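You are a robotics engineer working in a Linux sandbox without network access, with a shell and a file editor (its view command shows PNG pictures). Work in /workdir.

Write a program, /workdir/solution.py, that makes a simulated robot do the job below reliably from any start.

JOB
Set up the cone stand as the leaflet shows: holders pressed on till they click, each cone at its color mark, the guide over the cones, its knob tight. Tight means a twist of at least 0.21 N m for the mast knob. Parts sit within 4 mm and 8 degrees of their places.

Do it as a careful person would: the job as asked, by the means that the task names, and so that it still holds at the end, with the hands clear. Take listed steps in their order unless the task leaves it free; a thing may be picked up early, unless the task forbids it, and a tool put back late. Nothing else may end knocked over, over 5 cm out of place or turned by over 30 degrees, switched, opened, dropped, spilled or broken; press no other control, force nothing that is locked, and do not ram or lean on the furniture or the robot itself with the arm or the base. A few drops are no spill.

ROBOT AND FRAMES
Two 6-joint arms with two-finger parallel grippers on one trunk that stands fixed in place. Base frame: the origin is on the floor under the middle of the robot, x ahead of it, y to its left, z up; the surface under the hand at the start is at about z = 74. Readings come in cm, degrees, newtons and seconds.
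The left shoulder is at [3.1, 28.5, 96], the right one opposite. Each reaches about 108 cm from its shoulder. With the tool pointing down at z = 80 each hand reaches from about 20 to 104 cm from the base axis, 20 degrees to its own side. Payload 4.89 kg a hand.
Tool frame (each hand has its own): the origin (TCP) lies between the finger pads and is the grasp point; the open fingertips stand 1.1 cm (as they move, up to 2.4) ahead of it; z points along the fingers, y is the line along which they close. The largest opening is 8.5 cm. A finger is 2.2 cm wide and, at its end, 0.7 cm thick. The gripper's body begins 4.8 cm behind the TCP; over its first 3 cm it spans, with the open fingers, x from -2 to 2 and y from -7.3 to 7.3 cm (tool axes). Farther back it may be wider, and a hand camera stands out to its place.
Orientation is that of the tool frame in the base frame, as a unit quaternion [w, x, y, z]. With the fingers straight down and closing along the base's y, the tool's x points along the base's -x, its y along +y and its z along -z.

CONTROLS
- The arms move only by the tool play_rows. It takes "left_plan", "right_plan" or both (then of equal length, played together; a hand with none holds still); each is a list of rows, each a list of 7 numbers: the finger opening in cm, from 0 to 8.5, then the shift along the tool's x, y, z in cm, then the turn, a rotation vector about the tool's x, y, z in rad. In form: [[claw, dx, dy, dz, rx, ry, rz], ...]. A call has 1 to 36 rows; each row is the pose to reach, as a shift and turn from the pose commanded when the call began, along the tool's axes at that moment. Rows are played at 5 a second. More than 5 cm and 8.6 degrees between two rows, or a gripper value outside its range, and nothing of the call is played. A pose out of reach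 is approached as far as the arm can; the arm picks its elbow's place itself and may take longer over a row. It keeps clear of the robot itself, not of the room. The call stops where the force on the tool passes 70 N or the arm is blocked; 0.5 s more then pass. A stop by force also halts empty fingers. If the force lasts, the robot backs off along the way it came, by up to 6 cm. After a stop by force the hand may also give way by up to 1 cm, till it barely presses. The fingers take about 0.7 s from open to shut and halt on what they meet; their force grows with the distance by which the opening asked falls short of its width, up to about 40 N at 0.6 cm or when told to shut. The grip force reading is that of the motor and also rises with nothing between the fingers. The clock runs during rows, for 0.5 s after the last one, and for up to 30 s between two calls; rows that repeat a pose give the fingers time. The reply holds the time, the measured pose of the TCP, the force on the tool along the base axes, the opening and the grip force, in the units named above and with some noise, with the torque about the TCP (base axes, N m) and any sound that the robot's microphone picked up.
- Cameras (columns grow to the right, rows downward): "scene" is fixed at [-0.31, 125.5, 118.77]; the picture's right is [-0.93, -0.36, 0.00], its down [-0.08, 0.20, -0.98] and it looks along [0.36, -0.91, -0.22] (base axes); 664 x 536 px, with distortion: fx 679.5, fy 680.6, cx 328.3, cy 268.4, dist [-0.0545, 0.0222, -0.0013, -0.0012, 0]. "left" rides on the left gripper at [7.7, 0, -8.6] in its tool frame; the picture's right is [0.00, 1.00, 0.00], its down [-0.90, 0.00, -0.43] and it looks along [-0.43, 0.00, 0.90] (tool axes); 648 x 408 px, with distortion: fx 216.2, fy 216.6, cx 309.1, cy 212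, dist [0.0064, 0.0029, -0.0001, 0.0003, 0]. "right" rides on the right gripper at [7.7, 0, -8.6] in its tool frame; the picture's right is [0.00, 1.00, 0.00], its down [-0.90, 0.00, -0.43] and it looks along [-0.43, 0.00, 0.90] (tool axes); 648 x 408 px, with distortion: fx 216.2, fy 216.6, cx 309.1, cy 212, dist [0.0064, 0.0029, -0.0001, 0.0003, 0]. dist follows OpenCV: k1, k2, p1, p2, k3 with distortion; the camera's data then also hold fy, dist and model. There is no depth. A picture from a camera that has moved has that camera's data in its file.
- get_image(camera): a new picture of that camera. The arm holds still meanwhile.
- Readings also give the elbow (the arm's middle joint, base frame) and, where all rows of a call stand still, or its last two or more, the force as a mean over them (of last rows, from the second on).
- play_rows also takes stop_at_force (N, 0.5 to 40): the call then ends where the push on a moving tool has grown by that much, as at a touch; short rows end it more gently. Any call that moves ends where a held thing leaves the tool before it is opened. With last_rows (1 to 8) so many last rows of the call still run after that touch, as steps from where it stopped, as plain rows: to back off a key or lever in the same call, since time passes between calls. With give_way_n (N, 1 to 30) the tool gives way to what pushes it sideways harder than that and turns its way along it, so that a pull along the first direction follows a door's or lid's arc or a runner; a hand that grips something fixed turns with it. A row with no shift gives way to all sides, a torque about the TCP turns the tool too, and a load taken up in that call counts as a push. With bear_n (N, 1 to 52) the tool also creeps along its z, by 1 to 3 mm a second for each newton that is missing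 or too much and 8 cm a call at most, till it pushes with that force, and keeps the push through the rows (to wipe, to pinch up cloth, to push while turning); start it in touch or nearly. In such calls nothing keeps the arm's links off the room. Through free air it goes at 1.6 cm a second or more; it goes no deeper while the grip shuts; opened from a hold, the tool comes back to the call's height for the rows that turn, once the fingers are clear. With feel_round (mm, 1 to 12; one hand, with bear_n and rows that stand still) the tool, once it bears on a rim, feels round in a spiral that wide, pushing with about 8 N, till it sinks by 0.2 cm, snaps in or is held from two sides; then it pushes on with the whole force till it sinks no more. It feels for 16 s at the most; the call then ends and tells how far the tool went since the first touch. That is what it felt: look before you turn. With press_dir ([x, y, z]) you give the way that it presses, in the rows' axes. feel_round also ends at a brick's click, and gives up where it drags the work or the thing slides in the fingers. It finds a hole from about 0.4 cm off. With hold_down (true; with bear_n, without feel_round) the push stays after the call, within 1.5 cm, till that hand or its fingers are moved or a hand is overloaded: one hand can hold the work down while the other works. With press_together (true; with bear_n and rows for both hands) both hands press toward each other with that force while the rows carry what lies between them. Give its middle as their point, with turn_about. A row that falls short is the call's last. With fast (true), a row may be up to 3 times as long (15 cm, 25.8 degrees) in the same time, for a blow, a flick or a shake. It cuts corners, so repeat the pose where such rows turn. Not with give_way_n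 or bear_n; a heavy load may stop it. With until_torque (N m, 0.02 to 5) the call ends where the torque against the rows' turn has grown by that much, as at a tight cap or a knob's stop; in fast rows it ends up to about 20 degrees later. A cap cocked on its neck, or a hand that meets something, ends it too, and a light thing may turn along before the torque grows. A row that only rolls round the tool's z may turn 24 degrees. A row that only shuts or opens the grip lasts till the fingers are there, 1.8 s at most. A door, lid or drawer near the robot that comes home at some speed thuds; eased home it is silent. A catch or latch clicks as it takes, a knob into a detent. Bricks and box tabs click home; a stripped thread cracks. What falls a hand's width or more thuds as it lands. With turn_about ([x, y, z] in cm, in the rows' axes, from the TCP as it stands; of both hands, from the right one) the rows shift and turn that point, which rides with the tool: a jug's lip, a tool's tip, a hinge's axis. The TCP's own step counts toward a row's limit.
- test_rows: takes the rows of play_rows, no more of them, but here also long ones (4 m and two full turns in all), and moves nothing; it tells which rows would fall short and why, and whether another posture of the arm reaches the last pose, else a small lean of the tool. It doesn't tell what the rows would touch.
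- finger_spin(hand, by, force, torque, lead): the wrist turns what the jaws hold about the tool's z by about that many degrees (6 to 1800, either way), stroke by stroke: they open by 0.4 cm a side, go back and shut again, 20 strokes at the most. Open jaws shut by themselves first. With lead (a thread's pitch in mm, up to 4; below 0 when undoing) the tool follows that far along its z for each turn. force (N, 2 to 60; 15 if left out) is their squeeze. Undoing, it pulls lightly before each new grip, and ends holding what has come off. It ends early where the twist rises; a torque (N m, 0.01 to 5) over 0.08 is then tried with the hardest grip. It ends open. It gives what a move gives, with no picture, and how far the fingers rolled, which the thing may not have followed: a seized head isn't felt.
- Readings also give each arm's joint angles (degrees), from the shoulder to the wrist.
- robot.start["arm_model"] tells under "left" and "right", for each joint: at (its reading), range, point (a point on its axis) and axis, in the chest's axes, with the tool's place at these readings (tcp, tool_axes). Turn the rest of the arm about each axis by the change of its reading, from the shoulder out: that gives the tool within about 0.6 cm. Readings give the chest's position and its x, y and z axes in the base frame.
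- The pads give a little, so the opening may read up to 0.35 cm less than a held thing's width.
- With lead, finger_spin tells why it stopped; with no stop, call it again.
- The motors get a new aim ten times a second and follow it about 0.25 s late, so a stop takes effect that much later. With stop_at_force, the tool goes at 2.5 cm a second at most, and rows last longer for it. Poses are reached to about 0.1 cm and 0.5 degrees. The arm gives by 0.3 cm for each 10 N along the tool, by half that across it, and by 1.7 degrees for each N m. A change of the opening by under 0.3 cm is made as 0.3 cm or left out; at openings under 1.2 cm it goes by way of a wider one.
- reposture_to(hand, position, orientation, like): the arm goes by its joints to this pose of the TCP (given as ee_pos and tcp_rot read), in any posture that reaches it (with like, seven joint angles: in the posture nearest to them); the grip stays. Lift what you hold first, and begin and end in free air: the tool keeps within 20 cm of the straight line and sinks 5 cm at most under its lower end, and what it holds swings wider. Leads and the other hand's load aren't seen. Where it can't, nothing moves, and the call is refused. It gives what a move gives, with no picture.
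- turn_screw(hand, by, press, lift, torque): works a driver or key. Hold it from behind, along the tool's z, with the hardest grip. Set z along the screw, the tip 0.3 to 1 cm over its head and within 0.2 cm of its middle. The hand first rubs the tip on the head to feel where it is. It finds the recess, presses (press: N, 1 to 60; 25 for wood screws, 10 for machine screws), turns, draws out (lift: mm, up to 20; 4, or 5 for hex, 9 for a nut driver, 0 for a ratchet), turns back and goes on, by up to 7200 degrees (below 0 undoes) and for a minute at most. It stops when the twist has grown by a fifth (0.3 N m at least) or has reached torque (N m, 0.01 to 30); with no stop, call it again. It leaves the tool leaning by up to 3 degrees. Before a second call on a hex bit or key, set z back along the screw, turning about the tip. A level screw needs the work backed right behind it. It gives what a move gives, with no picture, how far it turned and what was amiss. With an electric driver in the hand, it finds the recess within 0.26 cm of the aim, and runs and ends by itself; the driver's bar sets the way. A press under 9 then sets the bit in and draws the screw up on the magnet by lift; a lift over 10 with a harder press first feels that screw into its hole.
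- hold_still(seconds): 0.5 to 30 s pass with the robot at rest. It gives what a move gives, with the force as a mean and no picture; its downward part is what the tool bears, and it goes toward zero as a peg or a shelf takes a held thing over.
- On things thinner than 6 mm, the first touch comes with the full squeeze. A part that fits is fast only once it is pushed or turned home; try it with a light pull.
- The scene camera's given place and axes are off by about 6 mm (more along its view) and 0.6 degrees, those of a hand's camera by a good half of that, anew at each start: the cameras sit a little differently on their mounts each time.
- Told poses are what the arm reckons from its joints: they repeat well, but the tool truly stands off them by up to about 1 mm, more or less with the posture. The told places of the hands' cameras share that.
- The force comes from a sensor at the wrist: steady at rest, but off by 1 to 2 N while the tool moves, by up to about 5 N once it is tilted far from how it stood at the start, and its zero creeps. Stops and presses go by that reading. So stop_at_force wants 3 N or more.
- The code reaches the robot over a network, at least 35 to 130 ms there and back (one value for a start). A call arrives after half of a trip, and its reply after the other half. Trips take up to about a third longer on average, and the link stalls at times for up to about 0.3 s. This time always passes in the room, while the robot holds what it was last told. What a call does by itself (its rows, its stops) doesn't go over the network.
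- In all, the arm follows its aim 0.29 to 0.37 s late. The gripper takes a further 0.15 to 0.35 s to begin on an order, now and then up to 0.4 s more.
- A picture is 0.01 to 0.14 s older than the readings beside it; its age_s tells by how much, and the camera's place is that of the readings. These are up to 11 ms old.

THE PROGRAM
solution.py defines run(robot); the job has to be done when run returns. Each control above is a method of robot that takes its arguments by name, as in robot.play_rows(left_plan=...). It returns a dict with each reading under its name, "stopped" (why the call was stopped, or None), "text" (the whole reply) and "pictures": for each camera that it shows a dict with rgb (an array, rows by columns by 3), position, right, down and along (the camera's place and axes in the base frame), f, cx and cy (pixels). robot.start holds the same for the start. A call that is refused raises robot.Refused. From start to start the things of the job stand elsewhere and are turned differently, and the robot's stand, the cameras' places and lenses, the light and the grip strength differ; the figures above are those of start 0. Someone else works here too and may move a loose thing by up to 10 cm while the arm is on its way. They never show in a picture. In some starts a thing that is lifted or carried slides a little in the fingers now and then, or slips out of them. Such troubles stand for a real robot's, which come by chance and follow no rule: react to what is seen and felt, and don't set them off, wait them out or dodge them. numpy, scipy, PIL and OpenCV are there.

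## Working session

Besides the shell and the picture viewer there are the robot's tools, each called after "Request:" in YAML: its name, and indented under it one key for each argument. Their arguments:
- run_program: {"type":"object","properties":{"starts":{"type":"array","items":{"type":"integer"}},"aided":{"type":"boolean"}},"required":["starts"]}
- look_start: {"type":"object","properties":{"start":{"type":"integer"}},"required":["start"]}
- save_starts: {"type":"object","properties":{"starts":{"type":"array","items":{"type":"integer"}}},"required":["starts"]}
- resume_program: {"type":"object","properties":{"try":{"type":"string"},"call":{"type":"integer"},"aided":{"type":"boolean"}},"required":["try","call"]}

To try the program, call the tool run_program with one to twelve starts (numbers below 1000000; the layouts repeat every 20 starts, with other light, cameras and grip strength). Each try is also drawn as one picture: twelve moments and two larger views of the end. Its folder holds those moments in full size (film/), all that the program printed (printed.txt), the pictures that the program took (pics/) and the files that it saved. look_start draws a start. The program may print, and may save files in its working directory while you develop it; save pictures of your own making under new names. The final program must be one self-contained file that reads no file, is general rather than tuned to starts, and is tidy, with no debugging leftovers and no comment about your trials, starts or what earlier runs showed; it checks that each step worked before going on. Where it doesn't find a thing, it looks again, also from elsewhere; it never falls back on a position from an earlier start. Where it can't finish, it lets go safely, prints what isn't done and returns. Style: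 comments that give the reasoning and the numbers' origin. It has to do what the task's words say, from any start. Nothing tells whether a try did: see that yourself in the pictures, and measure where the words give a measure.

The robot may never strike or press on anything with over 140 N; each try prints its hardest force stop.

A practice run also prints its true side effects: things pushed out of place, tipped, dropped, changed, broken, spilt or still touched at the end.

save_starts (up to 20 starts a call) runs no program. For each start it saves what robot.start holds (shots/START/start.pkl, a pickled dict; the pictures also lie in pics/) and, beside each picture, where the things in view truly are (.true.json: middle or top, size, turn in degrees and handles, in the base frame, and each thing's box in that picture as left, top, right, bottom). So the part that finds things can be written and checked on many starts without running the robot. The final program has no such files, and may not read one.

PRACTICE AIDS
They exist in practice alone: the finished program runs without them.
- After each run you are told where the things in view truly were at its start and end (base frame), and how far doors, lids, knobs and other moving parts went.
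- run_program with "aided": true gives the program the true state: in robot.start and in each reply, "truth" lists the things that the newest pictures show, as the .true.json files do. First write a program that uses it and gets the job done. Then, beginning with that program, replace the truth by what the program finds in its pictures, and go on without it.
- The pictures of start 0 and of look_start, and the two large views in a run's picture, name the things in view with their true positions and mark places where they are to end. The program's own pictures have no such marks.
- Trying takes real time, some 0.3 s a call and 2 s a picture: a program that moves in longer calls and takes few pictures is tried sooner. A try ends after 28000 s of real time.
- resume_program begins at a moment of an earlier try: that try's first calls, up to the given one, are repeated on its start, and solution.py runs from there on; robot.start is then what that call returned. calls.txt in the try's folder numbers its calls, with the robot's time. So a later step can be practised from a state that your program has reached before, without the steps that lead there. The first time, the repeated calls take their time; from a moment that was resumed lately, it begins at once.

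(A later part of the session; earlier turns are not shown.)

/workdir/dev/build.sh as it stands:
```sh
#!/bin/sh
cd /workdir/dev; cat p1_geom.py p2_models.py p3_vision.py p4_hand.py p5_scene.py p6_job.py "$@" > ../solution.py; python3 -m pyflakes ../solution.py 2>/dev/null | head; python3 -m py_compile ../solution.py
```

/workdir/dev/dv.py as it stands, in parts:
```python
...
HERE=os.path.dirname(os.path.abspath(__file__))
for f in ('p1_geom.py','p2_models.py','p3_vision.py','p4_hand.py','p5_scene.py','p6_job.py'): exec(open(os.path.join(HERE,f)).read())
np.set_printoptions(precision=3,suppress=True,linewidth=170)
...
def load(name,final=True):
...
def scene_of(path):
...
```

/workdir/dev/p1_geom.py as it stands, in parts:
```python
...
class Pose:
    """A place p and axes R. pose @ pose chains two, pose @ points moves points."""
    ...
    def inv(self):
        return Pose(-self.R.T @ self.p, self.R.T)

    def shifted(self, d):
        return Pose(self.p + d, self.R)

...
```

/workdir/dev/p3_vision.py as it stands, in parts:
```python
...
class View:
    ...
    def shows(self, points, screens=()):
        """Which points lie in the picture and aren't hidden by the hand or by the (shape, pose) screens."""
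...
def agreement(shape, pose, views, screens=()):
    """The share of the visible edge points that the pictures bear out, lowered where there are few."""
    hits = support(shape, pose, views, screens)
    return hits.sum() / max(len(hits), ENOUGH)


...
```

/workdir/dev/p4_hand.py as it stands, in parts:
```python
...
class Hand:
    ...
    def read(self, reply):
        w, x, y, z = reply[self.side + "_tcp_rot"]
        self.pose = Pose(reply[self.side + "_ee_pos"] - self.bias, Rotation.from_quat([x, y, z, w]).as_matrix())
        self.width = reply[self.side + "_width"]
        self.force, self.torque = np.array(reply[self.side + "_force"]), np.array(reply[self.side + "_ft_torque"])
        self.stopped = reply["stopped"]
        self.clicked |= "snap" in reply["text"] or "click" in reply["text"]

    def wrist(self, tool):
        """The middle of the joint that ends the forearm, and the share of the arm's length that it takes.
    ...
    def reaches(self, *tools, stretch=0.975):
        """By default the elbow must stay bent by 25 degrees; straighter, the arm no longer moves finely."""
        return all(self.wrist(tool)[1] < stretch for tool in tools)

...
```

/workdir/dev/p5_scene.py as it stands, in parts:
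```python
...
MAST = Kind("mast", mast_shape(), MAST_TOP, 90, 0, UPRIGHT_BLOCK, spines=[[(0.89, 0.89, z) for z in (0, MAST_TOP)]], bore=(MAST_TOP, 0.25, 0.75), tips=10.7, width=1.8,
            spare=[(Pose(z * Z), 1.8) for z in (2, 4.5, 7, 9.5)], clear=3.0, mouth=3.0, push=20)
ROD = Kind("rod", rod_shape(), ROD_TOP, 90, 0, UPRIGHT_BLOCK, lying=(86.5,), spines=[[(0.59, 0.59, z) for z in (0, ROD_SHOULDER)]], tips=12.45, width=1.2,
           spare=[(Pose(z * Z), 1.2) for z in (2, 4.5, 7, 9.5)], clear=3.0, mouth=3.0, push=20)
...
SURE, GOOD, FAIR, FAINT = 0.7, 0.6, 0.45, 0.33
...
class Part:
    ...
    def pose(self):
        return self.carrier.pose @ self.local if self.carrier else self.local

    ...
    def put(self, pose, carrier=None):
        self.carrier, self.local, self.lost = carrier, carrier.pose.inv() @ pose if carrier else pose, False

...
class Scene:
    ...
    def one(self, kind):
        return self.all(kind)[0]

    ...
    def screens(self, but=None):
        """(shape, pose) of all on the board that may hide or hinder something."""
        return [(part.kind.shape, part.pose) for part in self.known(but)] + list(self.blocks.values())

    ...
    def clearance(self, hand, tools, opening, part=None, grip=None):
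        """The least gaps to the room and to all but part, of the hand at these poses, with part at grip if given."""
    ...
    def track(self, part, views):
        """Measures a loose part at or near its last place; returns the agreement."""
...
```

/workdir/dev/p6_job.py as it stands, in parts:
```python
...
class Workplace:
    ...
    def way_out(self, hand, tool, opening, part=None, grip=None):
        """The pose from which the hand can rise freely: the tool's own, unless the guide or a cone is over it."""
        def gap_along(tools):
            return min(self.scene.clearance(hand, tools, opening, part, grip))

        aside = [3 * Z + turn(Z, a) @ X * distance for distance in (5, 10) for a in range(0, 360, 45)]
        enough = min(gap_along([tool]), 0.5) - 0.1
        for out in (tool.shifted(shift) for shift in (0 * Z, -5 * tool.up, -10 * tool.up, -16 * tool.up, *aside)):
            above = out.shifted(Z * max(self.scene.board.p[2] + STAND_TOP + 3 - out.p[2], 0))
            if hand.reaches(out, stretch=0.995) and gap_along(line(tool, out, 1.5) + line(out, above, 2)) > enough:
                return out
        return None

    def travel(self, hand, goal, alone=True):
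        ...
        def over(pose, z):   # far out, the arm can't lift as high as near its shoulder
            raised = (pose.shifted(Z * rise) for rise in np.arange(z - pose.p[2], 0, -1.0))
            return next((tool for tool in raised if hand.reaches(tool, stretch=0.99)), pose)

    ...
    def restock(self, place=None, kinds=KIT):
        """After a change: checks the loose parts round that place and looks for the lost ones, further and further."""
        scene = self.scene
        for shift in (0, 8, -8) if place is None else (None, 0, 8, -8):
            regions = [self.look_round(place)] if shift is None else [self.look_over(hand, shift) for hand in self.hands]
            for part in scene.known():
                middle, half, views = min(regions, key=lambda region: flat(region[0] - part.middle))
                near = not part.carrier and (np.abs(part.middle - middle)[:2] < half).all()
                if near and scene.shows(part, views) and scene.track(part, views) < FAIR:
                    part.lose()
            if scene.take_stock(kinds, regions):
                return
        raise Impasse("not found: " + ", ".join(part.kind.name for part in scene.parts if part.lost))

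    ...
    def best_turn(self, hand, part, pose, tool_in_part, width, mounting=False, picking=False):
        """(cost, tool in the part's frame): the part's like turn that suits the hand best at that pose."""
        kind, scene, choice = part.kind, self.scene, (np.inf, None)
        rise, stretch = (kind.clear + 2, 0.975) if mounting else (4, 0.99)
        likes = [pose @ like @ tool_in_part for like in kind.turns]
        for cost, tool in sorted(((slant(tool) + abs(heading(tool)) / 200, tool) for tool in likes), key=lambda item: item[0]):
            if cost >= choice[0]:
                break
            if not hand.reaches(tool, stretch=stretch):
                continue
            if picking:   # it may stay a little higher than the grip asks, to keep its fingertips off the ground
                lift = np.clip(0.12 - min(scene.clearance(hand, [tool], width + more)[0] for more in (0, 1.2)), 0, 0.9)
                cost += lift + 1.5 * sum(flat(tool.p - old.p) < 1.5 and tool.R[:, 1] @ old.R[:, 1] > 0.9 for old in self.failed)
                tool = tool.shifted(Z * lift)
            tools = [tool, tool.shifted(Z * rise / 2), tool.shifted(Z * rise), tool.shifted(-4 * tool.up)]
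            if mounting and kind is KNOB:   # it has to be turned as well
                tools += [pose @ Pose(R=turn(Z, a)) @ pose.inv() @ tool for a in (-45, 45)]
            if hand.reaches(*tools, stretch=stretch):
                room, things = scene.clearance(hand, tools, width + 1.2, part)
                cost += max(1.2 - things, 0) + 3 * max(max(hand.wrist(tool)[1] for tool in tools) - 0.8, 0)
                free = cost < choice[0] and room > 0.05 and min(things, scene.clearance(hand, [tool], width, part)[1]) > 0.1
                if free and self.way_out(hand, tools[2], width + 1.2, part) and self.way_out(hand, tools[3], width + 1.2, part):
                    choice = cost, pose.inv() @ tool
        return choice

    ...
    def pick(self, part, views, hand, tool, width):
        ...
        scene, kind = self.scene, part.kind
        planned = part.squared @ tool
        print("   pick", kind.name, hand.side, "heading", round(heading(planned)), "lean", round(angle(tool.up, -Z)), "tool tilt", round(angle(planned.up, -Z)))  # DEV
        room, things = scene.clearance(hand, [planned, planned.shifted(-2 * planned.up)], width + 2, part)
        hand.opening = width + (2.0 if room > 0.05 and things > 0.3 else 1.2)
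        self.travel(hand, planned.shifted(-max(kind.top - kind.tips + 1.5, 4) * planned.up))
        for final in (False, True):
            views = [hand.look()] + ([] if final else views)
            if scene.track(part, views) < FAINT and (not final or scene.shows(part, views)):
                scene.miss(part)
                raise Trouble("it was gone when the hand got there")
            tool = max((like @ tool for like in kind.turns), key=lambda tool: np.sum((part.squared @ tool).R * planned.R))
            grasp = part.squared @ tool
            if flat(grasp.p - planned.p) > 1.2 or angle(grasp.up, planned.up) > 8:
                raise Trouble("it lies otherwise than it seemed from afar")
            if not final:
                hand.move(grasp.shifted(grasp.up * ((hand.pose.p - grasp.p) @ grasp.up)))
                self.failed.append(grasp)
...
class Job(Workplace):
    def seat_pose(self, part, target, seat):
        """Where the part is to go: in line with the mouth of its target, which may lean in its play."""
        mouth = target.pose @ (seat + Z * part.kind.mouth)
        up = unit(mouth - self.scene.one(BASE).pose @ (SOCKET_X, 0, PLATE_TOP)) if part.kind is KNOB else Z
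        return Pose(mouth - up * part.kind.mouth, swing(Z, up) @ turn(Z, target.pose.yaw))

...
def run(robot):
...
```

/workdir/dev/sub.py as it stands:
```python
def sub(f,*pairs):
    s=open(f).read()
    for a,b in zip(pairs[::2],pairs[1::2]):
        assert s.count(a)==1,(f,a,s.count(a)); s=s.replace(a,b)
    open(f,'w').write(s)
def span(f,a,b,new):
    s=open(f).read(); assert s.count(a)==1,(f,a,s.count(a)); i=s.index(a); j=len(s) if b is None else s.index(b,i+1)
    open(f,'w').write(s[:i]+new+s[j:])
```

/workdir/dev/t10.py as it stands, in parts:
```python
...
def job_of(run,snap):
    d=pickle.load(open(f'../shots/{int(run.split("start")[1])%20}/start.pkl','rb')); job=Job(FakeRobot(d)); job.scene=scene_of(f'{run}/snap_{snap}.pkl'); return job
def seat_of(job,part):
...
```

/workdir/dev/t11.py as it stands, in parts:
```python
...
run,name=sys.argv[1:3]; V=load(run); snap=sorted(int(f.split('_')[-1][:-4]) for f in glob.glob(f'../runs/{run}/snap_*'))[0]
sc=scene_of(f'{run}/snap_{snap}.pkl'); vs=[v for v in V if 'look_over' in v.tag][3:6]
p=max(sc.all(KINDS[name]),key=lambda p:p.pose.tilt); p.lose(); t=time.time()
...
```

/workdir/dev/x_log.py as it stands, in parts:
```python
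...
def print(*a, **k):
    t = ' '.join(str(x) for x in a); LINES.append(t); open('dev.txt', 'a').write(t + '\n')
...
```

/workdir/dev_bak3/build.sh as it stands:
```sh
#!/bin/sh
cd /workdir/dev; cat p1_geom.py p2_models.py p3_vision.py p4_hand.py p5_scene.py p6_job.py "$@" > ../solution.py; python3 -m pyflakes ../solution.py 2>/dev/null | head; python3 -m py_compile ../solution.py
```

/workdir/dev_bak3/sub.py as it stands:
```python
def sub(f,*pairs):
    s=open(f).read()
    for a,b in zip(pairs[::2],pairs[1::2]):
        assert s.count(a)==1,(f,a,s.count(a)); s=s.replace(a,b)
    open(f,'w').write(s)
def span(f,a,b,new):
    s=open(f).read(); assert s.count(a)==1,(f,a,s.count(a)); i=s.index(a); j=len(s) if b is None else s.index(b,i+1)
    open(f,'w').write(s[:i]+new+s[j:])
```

Request:
run_program:
  starts: [36]
  aided: true

```text
start 36: the program ran to its end; ended at 968 s after 567 calls; force stops 0; side effects: none; picture: runs/031_start36/film.png
truly, at the start (base frame, cm): cone stand base middle [77.1, 3.4, 78.7], turned -87.0 degrees; thread cone middle [70.8, 38.1, 80.6], turned 158.0 degrees; thread cone middle [65.5, 29.3, 80.6], turned -102.0 degrees; thread cone middle [80.4, 27.1, 80.6], turned 98.0 degrees; thread cone middle [66.2, 47.4, 80.6], turned -42.0 degrees; lower mast middle [82.0, -16.0, 81.9], turned -90.0 degrees; mast rod middle [82.0, -24.0, 82.7], turned -90.0 degrees; thread guide middle [62.5, 6.0, 77.0], turned -90.0 degrees; cone holder middle [54.0, -23.1, 76.8], turned -81.0 degrees; cone holder middle [61.4, -31.6, 77.1], turned 128.0 degrees; cone holder middle [72.9, -16.6, 77.1], turned -9.0 degrees; cone holder middle [69.8, -32.1, 77.1], turned 123.0 degrees; mast knob middle [62.5, -11.8,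 75.8], turned -145.0 degrees; cone stand board middle [71.5, 6.0, 75.6], turned -90.0 degrees
truly, at the end (base frame, cm): cone stand base middle [77.1, 3.4, 78.7], turned -87.0 degrees; thread cone middle [74.8, 14.6, 82.7], turned 161.0 degrees; thread cone middle [75.2, 7.1, 82.7], turned -145.0 degrees; thread cone middle [75.4, -0.4, 82.7], turned 57.0 degrees; thread cone middle [75.9, -7.9, 82.7], turned -83.0 degrees; lower mast middle [81.6, 3.6, 83.5], turned -87.0 degrees; mast rod middle [81.2, 3.7, 95.3], turned -87.0 degrees; thread guide middle [78.0, 3.5, 100.7], turned -88.0 degrees; cone holder middle [75.1, 7.1, 78.7], turned -122.0 degrees; cone holder middle [75.9, -7.9, 78.7], turned 101.0 degrees; cone holder middle [74.7, 14.6, 78.7], turned -6.0 degrees; cone holder middle [75.5, -0.4, 78.7], turned 95.0 degrees; mast knob middle [80.8, 3.7, 102.8], turned -156.0 degrees
pecks 0 0 0 0 0 0 0 0 0 0 0 0 
Trouble with the knob: it lies otherwise than it seemed from afar.
The stand is set up.
```

```bash
cd /workdir/runs/031_start36 && awk '/MOUNT knob/{f=1} f' dev.txt | grep -v "^   turn\|measure" | cut -c1-150 | head -30; grep SNAP dev.txt | tail -1
```

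```text
MOUNT knob [ 62.562 -11.73   74.907]
   track knob 0.91 [ 62.556 -11.725  74.905] 0.2 0.0 92
   ends False 0.0 0.45 92
   plan 1.84 False
   pick knob left heading 0 lean 10 tool tilt 10
   track knob 0.49 [ 62.558 -11.726  74.907] 0.2 0.0 92
   ends False -0.02 0.71 93
   ends False 0.0 0.81 92
   track knob 0.39 [ 62.251 -13.386  74.907] 0.2 0.0 94
Trouble with the knob: it lies otherwise than it seemed from afar.
SNAP free_hands  call 398 cpu 168
   track knob 0.15 [ 62.192 -13.479  74.909] 0.2 0.0 104
   stock knob 0 0.9 [66.435 -5.239 74.913] 0 0 [0.9  0.35] 104
   ends False 0.02 0.28 101
   ends False -0.01 0.31 102
   ends False 0.01 0.38 103
   ends False 0.01 0.46 104
   truth knob off [0.  0.1 0. ] tilt 0 at [66.4, -5.3, 75.8]
   take_stock ['knob'] True 3 s
SNAP mount knob call 433 cpu 181
MOUNT knob [66.435 -5.239 74.913]
   track knob 0.9 [66.422 -5.274 74.911] 0.3 0.0 105
   ends False 0.0 0.56 105
   plan 1.84 False
   pick knob left heading 0 lean 10 tool tilt 10
   track knob 0.75 [66.437 -5.248 74.901] 0.3 0.0 105
   ends False -0.05 0.82 106
   ends False 0.01 0.93 105
   track knob 0.69 [66.44  -5.271 74.9  ] 0.3 0.0 107
   ends False -0.01 1.24 107
SNAP free_hands  call 563 cpu 194
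```

Request:
run_program:
  starts: [38,21,22,23,24,25]
  aided: true

```text
start 38: the program ran to its end; ended at 959 s after 559 calls; force stops 0; side effects: none; picture: runs/032_start38/film.png
truly, at the start (base frame, cm): cone stand base middle [78.1, 11.0, 78.7], turned -90.0 degrees; thread cone middle [78.9, 47.2, 80.6], turned -134.0 degrees; thread cone middle [56.9, 39.7, 80.6], turned -168.0 degrees; thread cone middle [68.7, 32.0, 80.6], turned 94.0 degrees; thread cone middle [66.5, 46.0, 80.6], turned 79.0 degrees; lower mast middle [82.0, -11.0, 81.9], turned -90.0 degrees; mast rod middle [82.0, -19.0, 82.7], turned -90.0 degrees; thread guide middle [62.5, 11.0, 77.0], turned -90.0 degrees; cone holder middle [63.0, -19.0, 77.1], turned 9.0 degrees; cone holder middle [57.2, -27.2, 77.1], turned -128.0 degrees; cone holder middle [73.7, -13.5, 77.1], turned -154.0 degrees; cone holder middle [69.7, -27.9, 77.1], turned 20.0 degrees; mast knob middle [54.8, -8.1, 75.5], turned -18.0 degrees; cone stand board middle [71.5, 11.0, 75.6], turned -90.0 degrees
truly, at the end (base frame, cm): cone stand base middle [78.0, 11.0, 78.7], turned -90.0 degrees; thread cone middle [76.2, 22.2, 82.7], turned -134.0 degrees; thread cone middle [76.2, 14.8, 82.7], turned -123.0 degrees; thread cone middle [76.2, 7.2, 82.7], turned 139.0 degrees; thread cone middle [76.2, -0.2, 82.7], turned 123.0 degrees; lower mast middle [82.5, 11.0, 83.5], turned -90.0 degrees; mast rod middle [82.1, 11.0, 95.3], turned -90.0 degrees; thread guide middle [78.9, 11.1, 100.7], turned -91.0 degrees; cone holder middle [76.2, 14.7, 78.7], turned 38.0 degrees; cone holder middle [76.2, -0.3, 78.7], turned -98.0 degrees; cone holder middle [76.2, 22.2, 78.7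], turned -160.0 degrees; cone holder middle [76.2, 7.2, 78.7], turned 50.0 degrees; mast knob middle [81.7, 11.1, 102.8], turned -27.0 degrees
pecks 0 0 0 0 0 0 0 0 0 0 0 0 
Trouble with the holder: it was gone when the hand got there.
The stand is set up.

start 21: the program ran to its end; ended at 808 s after 509 calls; force stops 0; side effects: none; picture: runs/032_start21/film.png
truly, at the start (base frame, cm): cone stand base middle [62.9, 1.8, 78.7], turned -90.0 degrees; thread cone middle [60.2, 36.8, 80.6], turned 167.0 degrees; thread cone middle [41.6, 25.7, 80.6], turned 29.0 degrees; thread cone middle [62.2, 24.1, 80.6], turned 98.0 degrees; thread cone middle [47.8, 38.5, 80.6], turned 151.0 degrees; lower mast middle [66.7, -20.2, 81.9], turned -90.0 degrees; mast rod middle [66.6, -28.2, 82.7], turned -90.0 degrees; thread guide middle [47.3, 2.0, 77.0], turned -90.0 degrees; cone holder middle [42.0, -26.4, 77.1], turned -31.0 degrees; cone holder middle [41.4, -35.0, 77.1], turned -106.0 degrees; cone holder middle [54.1, -29.0, 77.1], turned -93.0 degrees; cone holder middle [61.9, -41.1, 76.9], turned -57.0 degrees; mast knob middle [41.9, -19.7, 75.8], turned -33.0 degrees; cone stand board middle [56.3, 1.9, 75.6], turned -90.0 degrees; cone stand leaflet middle [87.7, 7.7, 87.3], turned -101.0 degrees
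truly, at the end (base frame, cm): cone stand base middle [62.9, 1.8, 78.7], turned -90.0 degrees; thread cone middle [61.2, 13.1, 82.7], turned 167.0 degrees; thread cone middle [61.1, 5.6, 82.7], turned 61.0 degrees; thread cone middle [61.0, -1.9, 82.7], turned 128.0 degrees; thread cone middle [61.0, -9.5, 82.7], turned -165.0 degrees; lower mast middle [67.3, 1.8, 83.5], turned -90.0 degrees; mast rod middle [66.9, 1.8, 95.3], turned -90.0 degrees; thread guide middle [63.8, 1.9, 100.7], turned -91.0 degrees; cone holder middle [61.1, 5.6, 78.7], turned -5.0 degrees; cone holder middle [61.1, -1.9, 78.7], turned -94.0 degrees; cone holder middle [61.2, 13.1, 78.7], turned -93.0 degrees; cone holder middle [60.9, -9.4, 78.7], turned -15.0 degrees; mast knob middle [66.6, 1.8, 102.8], turned -51.0 degrees
pecks 0 0 0 0 0 0 0 0 0 0 0 0 
The stand is set up.

start 22: the program ran to its end; ended at 981 s after 567 calls; force stops 0; side effects: none; picture: runs/032_start22/film.png
truly, at the start (base frame, cm): cone stand base middle [72.9, 13.0, 78.7], turned -89.0 degrees; thread cone middle [72.2, 43.7, 80.6], turned -43.0 degrees; thread cone middle [58.7, 33.1, 80.6], turned -48.0 degrees; thread cone middle [70.2, 34.6, 80.6], turned 17.0 degrees; thread cone middle [59.9, 51.8, 80.6], turned -132.0 degrees; lower mast middle [77.2, -8.9, 81.9], turned -89.0 degrees; mast rod middle [77.3, -16.9, 82.7], turned -89.0 degrees; thread guide middle [57.4, 12.7, 77.0], turned -89.0 degrees; cone holder middle [57.7, -19.5, 77.1], turned -154.0 degrees; cone holder middle [52.6, -28.7, 77.1], turned -128.0 degrees; cone holder middle [68.7, -11.7, 77.1], turned 49.0 degrees; cone holder middle [71.2, -25.0, 77.1], turned -154.0 degrees; mast knob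 middle [58.8, -8.2, 75.8], turned -177.0 degrees; cone stand board middle [66.4, 12.9, 75.6], turned -89.0 degrees; cone stand leaflet middle [100.3, 3.8, 87.3], turned -89.0 degrees
truly, at the end (base frame, cm): cone stand base middle [72.9, 13.0, 78.7], turned -89.0 degrees; thread cone middle [70.9, 24.2, 82.7], turned -44.0 degrees; thread cone middle [71.1, 16.8, 82.7], turned -94.0 degrees; thread cone middle [71.1, 9.3, 82.7], turned -30.0 degrees; thread cone middle [71.2, 1.8, 82.7], turned -164.0 degrees; lower mast middle [77.3, 13.1, 83.5], turned -89.0 degrees; mast rod middle [76.9, 13.0, 95.3], turned -89.0 degrees; thread guide middle [73.8, 13.1, 100.7], turned -91.0 degrees; cone holder middle [71.0, 16.7, 78.7], turned 161.0 degrees; cone holder middle [71.2, 1.8, 78.7], turned -159.0 degrees; cone holder middle [70.9, 24.2, 78.7], turned 66.0 degrees; cone holder middle [71.1, 9.3, 78.7], turned 160.0 degrees; mast knob middle [76.6, 13.0, 102.8], turned 164.0 degrees
pecks 0 0 0 0 0 0 0 0 0 0 0 0 
Trouble with the rod: no free way for the left hand.
The stand is set up.

start 23: the program ran to its end; ended at 863 s after 498 calls; force stops 0; side effects: none; picture: runs/032_start23/film.png
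truly, at the start (base frame, cm): cone stand base middle [67.8, -2.5, 78.7], turned -90.0 degrees; thread cone middle [65.3, 37.7, 80.6], turned -118.0 degrees; thread cone middle [48.4, 20.8, 80.6], turned -25.0 degrees; thread cone middle [66.1, 22.5, 80.6], turned -7.0 degrees; thread cone middle [53.7, 34.1, 80.6], turned 58.0 degrees; lower mast middle [71.9, -24.4, 81.9], turned -90.0 degrees; mast rod middle [72.0, -32.4, 82.7], turned -90.0 degrees; thread guide middle [52.3, -2.5, 77.0], turned -90.0 degrees; cone holder middle [45.5, -27.7, 77.1], turned -64.0 degrees; cone holder middle [46.1, -42.7, 77.1], turned 74.0 degrees; cone holder middle [59.7, -27.3, 77.1], turned 14.0 degrees; cone holder middle [58.3, -40.4, 77.1], turned 14.0 degrees; mast knob middle [47.3, -19.2, 75.8], turned -160.0 degrees; cone stand board middle [61.3, -2.5, 75.6], turned -90.0 degrees
truly, at the end (base frame, cm): cone stand base middle [67.8, -2.5, 78.7], turned -90.0 degrees; thread cone middle [65.9, 8.8, 82.7], turned -117.0 degrees; thread cone middle [66.0, 1.4, 82.7], turned 6.0 degrees; thread cone middle [66.0, -6.2, 82.7], turned -52.0 degrees; thread cone middle [66.2, -13.7, 82.7], turned 13.0 degrees; lower mast middle [72.3, -2.4, 83.5], turned -90.0 degrees; mast rod middle [71.9, -2.4, 95.3], turned -90.0 degrees; thread guide middle [68.7, -2.4, 100.7], turned -90.0 degrees; cone holder middle [66.0, 1.3, 78.7], turned -95.0 degrees; cone holder middle [66.0, -13.7, 78.7], turned 43.0 degrees; cone holder middle [65.9, 8.8, 78.7], turned 14.0 degrees; cone holder middle [66.0, -6.2, 78.7], turned 44.0 degrees; mast knob middle [71.5, -2.5, 102.8], turned -173.0 degrees
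pecks 0 0 0 0 0 0 0 0 0 0 0 0 
The stand is set up.

start 24: the program ran to its end; ended at 938 s after 539 calls; force stops 0; side effects: none; picture: runs/032_start24/film.png
truly, at the start (base frame, cm): cone stand base middle [57.7, 10.3, 78.7], turned -90.0 degrees; thread cone middle [55.7, 51.4, 80.6], turned 18.0 degrees; thread cone middle [45.7, 29.7, 80.6], turned -100.0 degrees; thread cone middle [55.1, 32.6, 80.6], turned -152.0 degrees; thread cone middle [42.1, 41.0, 80.6], turned -151.0 degrees; lower mast middle [61.8, -11.7, 81.9], turned -90.0 degrees; mast rod middle [61.9, -19.7, 82.7], turned -90.0 degrees; thread guide middle [42.2, 10.2, 77.0], turned -90.0 degrees; cone holder middle [36.2, -18.3, 77.1], turned -63.0 degrees; cone holder middle [35.8, -26.3, 77.1], turned -41.0 degrees; cone holder middle [52.9, -9.9, 77.1], turned -41.0 degrees; cone holder middle [54.7, -24.7, 77.1], turned 8.0 degrees; mast knob middle [35.6, -7.2, 75.8], turned 54.0 degrees; cone stand board middle [51.2, 10.3, 75.6], turned -90.0 degrees; cone stand leaflet middle [84.4, 15.4, 87.3], turned -95.0 degrees; sewing pattern middle [100.5, -46.0, 76.0], turned -81.0 degrees
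truly, at the end (base frame, cm): cone stand base middle [57.7, 10.3, 78.7], turned -90.0 degrees; thread cone middle [55.9, 21.6, 82.7], turned 18.0 degrees; thread cone middle [56.0, 14.1, 82.7], turned -146.0 degrees; thread cone middle [55.9, 6.5, 82.7], turned 163.0 degrees; thread cone middle [56.0, -0.9, 82.7], turned 161.0 degrees; lower mast middle [62.2, 10.3, 83.5], turned -90.0 degrees; mast rod middle [61.8, 10.3, 95.3], turned -90.0 degrees; thread guide middle [58.6, 10.4, 100.7], turned -91.0 degrees; cone holder middle [55.9, 14.0, 78.7], turned -93.0 degrees; cone holder middle [56.0, -1.0, 78.7], turned -67.0 degrees; cone holder middle [55.8, 21.5, 78.7], turned -36.0 degrees; cone holder middle [55.9, 6.6, 78.7], turned -38.0 degrees; mast knob middle [61.4, 10.3, 102.8], turned 38.0 degrees
pecks 0 0 0 0 0 0 0 0 0 0 0 0 
Trouble with the cone: stopped in row 7 (left hand): the held thing left the tool.
The stand is set up.

start 25: the program ran to its end; ended at 831 s after 502 calls; force stops 0; side effects: none; picture: runs/032_start25/film.png
truly, at the start (base frame, cm): cone stand base middle [62.8, 12.6, 78.7], turned -91.0 degrees; thread cone middle [65.3, 47.7, 80.6], turned 165.0 degrees; thread cone middle [44.6, 38.2, 80.6], turned 170.0 degrees; thread cone middle [59.6, 35.7, 80.6], turned -171.0 degrees; thread cone middle [55.3, 44.7, 80.6], turned -77.0 degrees; lower mast middle [66.3, -9.4, 81.9], turned -91.0 degrees; mast rod middle [66.2, -17.4, 82.7], turned -91.0 degrees; thread guide middle [47.2, 12.9, 77.0], turned -91.0 degrees; cone holder middle [41.6, -13.8, 77.1], turned -92.0 degrees; cone holder middle [47.9, -23.8, 77.1], turned 7.0 degrees; cone holder middle [50.8, -10.6, 77.1], turned -155.0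 degrees; cone holder middle [58.6, -21.0, 77.1], turned 20.0 degrees; mast knob middle [43.2, -5.6, 75.8], turned 180.0 degrees; cone stand board middle [56.2, 12.8, 75.6], turned -91.0 degrees; cone stand leaflet middle [90.3, 14.9, 87.3], turned -90.0 degrees
truly, at the end (base frame, cm): cone stand base middle [62.8, 12.6, 78.7], turned -91.0 degrees; thread cone middle [61.2, 24.0, 82.7], turned 164.0 degrees; thread cone middle [61.0, 16.3, 82.7], turned -145.0 degrees; thread cone middle [61.0, 8.9, 82.7], turned -127.0 degrees; thread cone middle [60.8, 1.4, 82.7], turned -31.0 degrees; lower mast middle [67.2, 12.6, 83.5], turned -91.0 degrees; mast rod middle [66.8, 12.6, 95.3], turned -91.0 degrees; thread guide middle [63.7, 12.7, 100.7], turned -92.0 degrees; cone holder middle [61.0, 16.4, 78.7], turned -63.0 degrees; cone holder middle [60.7, 1.5, 78.7], turned 35.0 degrees; cone holder middle [61.1, 23.9, 78.7], turned -155.0 degrees; cone holder middle [60.9, 8.9, 78.8], turned 65.0 degrees; mast knob middle [66.5, 12.6, 102.8], turned 165.0 degrees
pecks 0 0 0 0 0 0 0 0 0 0 0 0 
The stand is set up.
```

```bash
cd /workdir/runs/032_start22 && awk '/MOUNT mast/{f=1} /MOUNT guide/{f=0} f' dev.txt | grep -v "^   turn" | cut -c1-150 | head -60; grep leaflet ../032_*/dev.txt ../031*/dev.txt; grep -h "stock" ../032_*/dev.txt ../031*/dev.txt | awk '$3!=0 && $1=="stock"' | cut -c1-150; for d in ../032_*; do grep SNAP $d/dev.txt | sed -n '1p;$p' | tr '\n' ' '; echo; done
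```

```text
MOUNT mast [77.212 -8.995 74.892]
   track mast 0.94 [77.273 -8.89  74.889] 0.5 0.4 68
   ends True 1.83 0.43 68
   plan 0.93 False
   pick mast left heading 0 lean 0 tool tilt 0
   track mast 0.9 [77.167 -8.959 74.91 ] 0.8 0.1 68
   ends True 1.17 0.78 69
   ends True 1.8 0.94 68
   track mast 0.91 [77.164 -8.932 74.917] 1.8 0.2 70
   ends True 0.7 1.38 70
   grip mast 0 0.92 pad [-0.006  0.003 -0.004] foot [-0.008 -0.054 -0.005] rot [ 0.28  -0.007  0.252] w 1.8 72
   grip mast 0.1 0.87 pad [0.009 0.003 0.001] foot [ 0.14  -0.025  0.   ] rot [ 0.135  0.633 -0.019] w 1.8 72
   measure base 0.74 moved [ 0.026 -0.062  0.001] top [71.131 12.942 82.457] yaw 0.9 tilt 0.1 72
   peck 0 sunk 0.97 off [-0.035  0.02 ] [-2.8  0.5  0.9] None
   press 20 left [ 0.077 -0.004  0.053] [-4.8  0.9 20. ] False
   measure base 0.78 moved [-0.038 -0.016 -0.   ] top [71.092 12.926 82.457] yaw 0.9 tilt 0.1 73
   measure mast 0.93 moved [-0.046  0.018  0.008] top [77.433 13.066 90.466] yaw 0.9 tilt 0.2 73
   ends True 1.54 1.72 73
SNAP mount rod call 318 cpu 84
MOUNT rod [ 77.328 -16.968  74.893]
   track rod 0.78 [ 77.413 -16.887  74.892] 2.2 0.2 74
   plan 1.47 False
   pick rod left heading 2 lean 10 tool tilt 10
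   track rod 0.76 [ 77.325 -16.96   74.906] 0.9 0.1 74
   track rod 0.76 [ 77.362 -16.929  74.913] 0.5 0.2 76
Trouble with the rod: no free way for the left hand.
SNAP free_hands  call 333 cpu 90
   grip rod 0 0.83 pad [0.013 0.005 0.004] foot [ 0.014 -0.051  0.004] rot [ 0.195  0.003 -0.262] w 1.2 78
   grip rod 0.1 0.88 pad [0.086 0.008 0.054] foot [ 0.514 -0.049 -0.026] rot [ 0.208  1.826 -0.186] w 1.2 78
   measure base 0.85 moved [ 0.024 -0.     0.004] top [71.118 12.925 82.461] yaw 1.0 tilt 0.1 80
   measure cone 0.94 moved [-0.1    0.046  0.032] top [71.056  9.266 88.403] yaw 1.0 tilt 0.1 80
   measure base 0.85 moved [-0.002 -0.     0.004] top [71.117 12.925 82.465] yaw 1.0 tilt 0.1 80
   measure cone 0.92 moved [-0.036  0.079  0.014] top [71.222  1.778 88.397] yaw 1.0 tilt 0.2 80
   measure base 0.85 moved [-0.001  0.     0.003] top [71.117 12.925 82.468] yaw 1.0 tilt 0.1 80
   measure holder 0.3 moved [-0.078  0.003 -0.003] top [70.974 16.675 80.96 ] yaw 1.0 tilt 0.1 80
   measure cone 0.93 moved [-0.086  0.009  0.009] top [71.022 16.779 88.393] yaw 1.0 tilt 0.1 80
   measure base 0.85 moved [-0.001 -0.     0.002] top [71.117 12.924 82.47 ] yaw 1.0 tilt 0.1 80
   measure cone 0.92 moved [-0.047 -0.031  0.005] top [70.901 24.208 88.377] yaw 1.0 tilt 0.2 80
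   measure base 0.85 moved [-0.001 -0.     0.002] top [71.117 12.924 82.472] yaw 1.0 tilt 0.1 80
   measure mast 0.92 moved [-0.073 -0.007 -0.013] top [77.422 13.058 90.463] yaw 1.0 tilt 0.1 80
   track rod 0.71 [ 77.29  -16.887  74.902] 0.3 0.1 84
SNAP mount rod call 365 cpu 94
MOUNT rod [ 77.29  -16.887  74.902]
   track rod 0.8 [ 77.376 -16.847  74.902] 1.3 0.1 85
   plan 1.46 False
   pick rod left heading 1 lean 10 tool tilt 10
   track rod 0.77 [ 77.308 -16.902  74.905] -0.2 0.1 85
   track rod 0.8 [ 77.358 -16.932  74.908] -0.3 0.1 87
   grip rod 0 0.83 pad [-0.006  0.008 -0.006] foot [ 0.001 -0.044 -0.008] rot [0.233 0.03  0.088] w 1.2 91
   grip rod 0.1 0.85 pad [ 0.092  0.01  -0.242] foot [ 0.061 -0.042 -0.237] rot [ 0.237 -0.134  0.097] w 1.2 91
   measure base 0.76 moved [-0.018 -0.001 -0.01 ] top [71.099 12.923 82.461] yaw 0.9 tilt 0.1 91
   measure mast 0.84 moved [0.038 0.012 0.009] top [77.421 13.055 90.462] yaw 1.0 tilt 0.1 91
   peck 0 sunk 1.05 off [0.004 0.031] [-1.2  0.6  0.9] None
   press 20 left [0.136 0.012 0.025] [-1.5  1.4 18.5] False
   measure base 0.74 moved [ 0.034 -0.045 -0.007] top [71.133 12.878 82.455] yaw 0.9 tilt 0.1 92
   measure mast 0.9 moved [ 0.039 -0.039 -0.003] top [77.491 13.037 90.451] yaw 0.8 tilt 0.3 92
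   measure rod 0.87 moved [0.011 0.014 0.004] top [ 77.504  13.098 103.005] yaw 0.5 tilt 0.2 92
SNAP mount guide call 399 cpu 96
../032_start21/dev.txt:   leaflet 0.79 (array([21.807,  7.483, -0.838]), -11)
../032_start22/dev.txt:   leaflet 0.81 (array([24.362, -9.681, -0.845]), 1)
../032_start23/dev.txt:   leaflet 0.85 (array([24.011,  2.514, -0.864]), -7)
../032_start24/dev.txt:   leaflet 0.82 (array([24.152,  5.82 , -0.863]), -5)
../032_start25/dev.txt:   leaflet 0.91 (array([25.224,  2.558, -0.855]), 0)
../032_start38/dev.txt:   leaflet 0.89 (array([25.371, -5.801, -0.875]), 5)
../031_start36/dev.txt:   leaflet 0.76 (array([26.127,  1.923, -0.852]), 18)
   stock guide 1 0.59 [49.711 12.683 75.882] -1 0 [0.59 0.51] 11
   stock holder 2 0.73 [ 54.689 -23.07   74.626] -180 17 [0.38 0.36 0.79 0.86 0.81 0.36 0.41 0.5  0.33 0.51 0.47 0.49 0.49 0.62 0.6  0.48 0.36 0.4  0.
SNAP mount holder call 66 cpu 68 SNAP free_hands  call 505 cpu 105 
SNAP mount holder call 66 cpu 67 SNAP free_hands  call 563 cpu 113 
SNAP mount holder call 68 cpu 69 SNAP free_hands  call 494 cpu 104 
SNAP mount holder call 66 cpu 66 SNAP free_hands  call 535 cpu 110 
SNAP mount holder call 64 cpu 68 SNAP free_hands  call 498 cpu 104 
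SNAP mount holder call 66 cpu 67 SNAP free_hands  call 555 cpu 116 
```

```bash
cd /workdir/dev && cat > /tmp/w.py <<'E'
import os; os.chdir('/workdir/dev'); __file__='/workdir/dev/dv.py'
exec(open('dv.py').read())
class FakeRobot:
    def __init__(s,d): s.start=d
def job_of(run,snap):
    st=pickle.load(open(f'../runs/{run}/snap_{snap}.pkl','rb'))
    d=pickle.load(open(f'../shots/{int(run.split("start")[1])%20}/start.pkl','rb')); job=Job(FakeRobot(d)); sc=job.scene=scene_of(f'{run}/snap_{snap}.pkl')
    for h,d in zip(job.hands,st['hands']): h.pose=Pose(*d['pose']); h.width=d['width']; h.opening=d['opening']; h.gripped=d['gripped']
    for p,d in zip(sc.parts,st['parts']):
        if d['carrier'] and d['carrier'][0]=='hand': p.put(p.pose,job.hands[d['carrier'][1]])
    return job
E
cat > /tmp/g2.py <<'E'
exec(open('/tmp/w.py').read())
job=job_of('032_start22',333); sc=job.scene; hand=job.hands[0]; part=sc.one(ROD); print(hand.pose.p,part.pose.p,hand.wrist(hand.pose)[1])
load_=(hand.width,part,part.local)
first=job.way_out(hand,hand.pose,*load_); print('first',first and first.p)
sp=job.seat_pose(part,sc.one(MAST),np.array((0,0,11.)))
_,grip=job.best_turn(hand,part,sp,part.local.inv(),hand.width,True); goal=(sp@grip).shifted(4.5*Z); print(goal.p,hand.wrist(goal)[1])
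for side in (-4,4,0):
    g=goal.shifted(side*goal.R[:,1]); last=job.way_out(hand,g,*load_); print(side,last and last.p, hand.wrist(g)[1],sc.clearance(hand,[g],*load_))
for dz in range(0,26,3): t=hand.pose.shifted(dz*Z); print(dz,round(hand.wrist(t)[1],3),sc.clearance(hand,[t],*load_))
E
python3 /tmp/g2.py; sed -n 329,334p ../runs/032_start22/calls.txt
```

```text
[ 77.1  -16.91  89.86] [ 77.361 -16.864  74.913] 0.9799151821437734
first [ 77.1  -16.91  89.86]
[ 77.117  13.061 106.912] 0.8581801474243674
-4 [ 77.177   9.062 106.912] 0.877368114263175 (np.float64(17.070775419987143), np.float64(2.5237902558863685))
4 [ 77.057  17.061 106.912] 0.8410984442085363 (np.float64(17.07100229610637), np.float64(2.5161864180766966))
0 [ 77.117  13.061 106.912] 0.8581801474243674 (np.float64(17.070888858046757), np.float64(1.4979391317853015))
0 0.98 (np.float64(0.01327939474273876), np.float64(-0.9610758030539812))
3 0.988 (np.float64(3.013279390957038), np.float64(0.6139509781530621))
6 0.997 (np.float64(6.0132793871713375), np.float64(3.613934641166884))
9 1.008 (np.float64(9.013279383385637), np.float64(6.600344838559172))
12 1.02 (np.float64(12.013279379599936), np.float64(9.594149938322905))
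15 1.033 (np.float64(15.013279375814221), np.float64(12.594123828719765))
18 1.047 (np.float64(18.01327937202852), np.float64(15.594097719116624))
21 1.063 (np.float64(21.01327936824282), np.float64(17.605226228379614))
24 1.079 (np.float64(23.247148557761456), np.float64(17.915886176508202))
329 550.2 s play_rows
330 553.4 s play_rows
331 553.5 s get_image
332 555.3 s play_rows
333 555.4 s get_image
334 561.4 s play_rows
```

```bash
cd /workdir/dev && python3 - <<'E'
from sub import *
sub('p6_job.py','''        enough = min(gap_along([tool]), 0.5) - 0.1
''','''        now = gap_along([tool])
        enough = min(2 * now, now, 0.5) - 0.1   # a part that stands in a hole has a gap below zero
''','hand.reaches(tool, stretch=0.99)), pose)','hand.reaches(tool, stretch=0.994)), pose)',
'''                cost += max(1.2 - things, 0) + 3 * max(max(hand.wrist(tool)[1] for tool in tools) - 0.8, 0)
''','''                cost += max(1.2 - things, 0) + np.interp(max(hand.wrist(tool)[1] for tool in tools), (0.8, 0.95, 1), (0, 0.45, 1.6))
''','(4, 0.99)\n','(4, 0.988)\n',
'''            if scene.track(part, views) < FAINT and (not final or scene.shows(part, views)):
''','''            scene.track(part, views)
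            if scene.shows(part, views[:1]) and agreement(kind.shape, part.pose, views[:1], scene.screens(part)) < FAINT:
''')
E
(python3 t5.py 0 1 2 3 4 5 6 7 8 9 > /tmp/o1 & python3 t5.py 10 11 12 13 14 15 16 17 18 19 > /tmp/o2; wait; cat /tmp/o1 /tmp/o2); cd ../runs; grep -h -A2 "^   pick" 03[12]*/dev.txt | grep track | awk '{print $2, $3}' | sort -k1,1 -k2,2n | awk '{a[$1]=a[$1]" "$2; n[$1]++} END{for(k in a){print k, n[k], substr(a[k],1,50)}}'
```

```text
0 [56.   6.6] m:R0/0>0/0 | r:R0/0>0/0 | g:L0/0>0/0 | k:R0/0>0/0 13s
1 [56.3  1.9] m:R0/0>0/0 | r:R0/0>0/0 | g:L0/0>0/0 | k:R0/0>0/0 10s
2 [66.4 12.9] m:L10/1>10/1 | r:L20/1>20/1 | g:L0/1>0/1 | k:L0/0>0/1 11s
3 [61.3 -2.5] m:R0/0>0/0 | r:R0/0>0/0 | g:R0/0>0/0 | k:R0/0>0/0 10s
4 [51.2 10.2] m:R0/0>0/0 | r:R0/0>0/0 | g:L0/0>0/0 | k:L0/0>0/0 9s
5 [56.2 12.8] m:R0/-1>0/-1 | r:L0/-1>0/-1 | g:L0/-1>0/-1 | k:L0/0>0/-1 9s
6 [71.5 -4. ] m:R0/0>0/0 | r:R10/0>10/0 | g:R0/90>0/90 | k:R10/0>10/30 13s
7 [72.  11.3] m:R20/0>20/0 | r:R30/0>30/0v2 | g:L10/0>10/0 | k:L10/0>10/0 13s
8 [56.8  3.7] m:R0/-1>0/-1 | r:R0/-1>0/-1 | g:L0/-1>0/-1 | k:R0/0>0/-1 12s
9 [65.9 -1.5] m:R0/-1>0/-1 | r:R10/-1>10/-1 | g:R10/-1>10/-1 | k:R10/0>10/-1 12s
10 [71.1 -0.1] m:R10/0>10/0 | r:R20/0>20/0 | g:R0/90>0/90 | k:R20/0>20/30 15s
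11 [66.4  5.3] m:R0/0>0/0 | r:R10/0>10/0 | g:L0/0>0/0 | k:L10/0>10/0 11s
12 [56.5 11. ] m:R0/0>0/0 | r:R0/0>0/0 | g:L0/0>0/0 | k:L0/0>0/0 10s
13 [66.2  9.6] m:R10/0>10/0 | r:R20/0>20/0 | g:L0/0>0/0 | k:L0/0>0/0 10s
14 [56.3 -6.5] m:R0/0>0/0 | r:R0/0>0/0 | g:R0/0>0/0 | k:R0/0>0/0 9s
15 [71.5  6. ] m:R10/0>10/0 | r:R20/0>20/0v2 | g:L10/0>10/0 | k:L10/15>10/-15 13s
16 [71.5  6. ] m:R10/0>10/3 | r:R20/0>20/3 | g:L0/-90>0/-87 | k:L10/0>10/-27 10s
17 [61.8 11. ] m:R0/0>0/0 | r:R10/0>10/0v2 | g:L0/0>0/0 | k:L0/0>0/0 11s
18 [71.5 11. ] m:R20/0>20/0 | r:R30/0>30/0 | g:L10/0>10/0 | k:L10/0>10/0 12s
19 [71.1 -0.4] m:R10/0>10/0 | r:R20/0>20/0 | g:R0/90>0/90 | k:R20/0>20/15 17s
rod 16  0.75 0.76 0.76 0.77 0.8 0.8 0.8 0.81 0.82 0.82 0.
guide 7  0.8 0.81 0.89 0.9 0.9 0.91 0.93
mast 7  0.84 0.88 0.9 0.92 0.94 0.94 0.95
knob 8  0.49 0.61 0.64 0.72 0.75 0.76 0.78 0.83
holder 58  0.2 0.56 0.68 0.7 0.71 0.71 0.74 0.74 0.74 0.75 0
cone 58  0.75 0.81 0.82 0.84 0.84 0.85 0.85 0.85 0.85 0.86
```

```bash
cd /workdir/dev && sed -i 's/^DROPS = .*/DROPS = dict(holder=1, cone=1, mast=1, rod=1, guide=1, knob=1)/; s/^SEED = .*/SEED = 1/' x_drop.py && sed -i 's/> 900/> 1300/' x_log.py && ./build.sh x_log.py x_drop.py
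```

```text
(no output)
```

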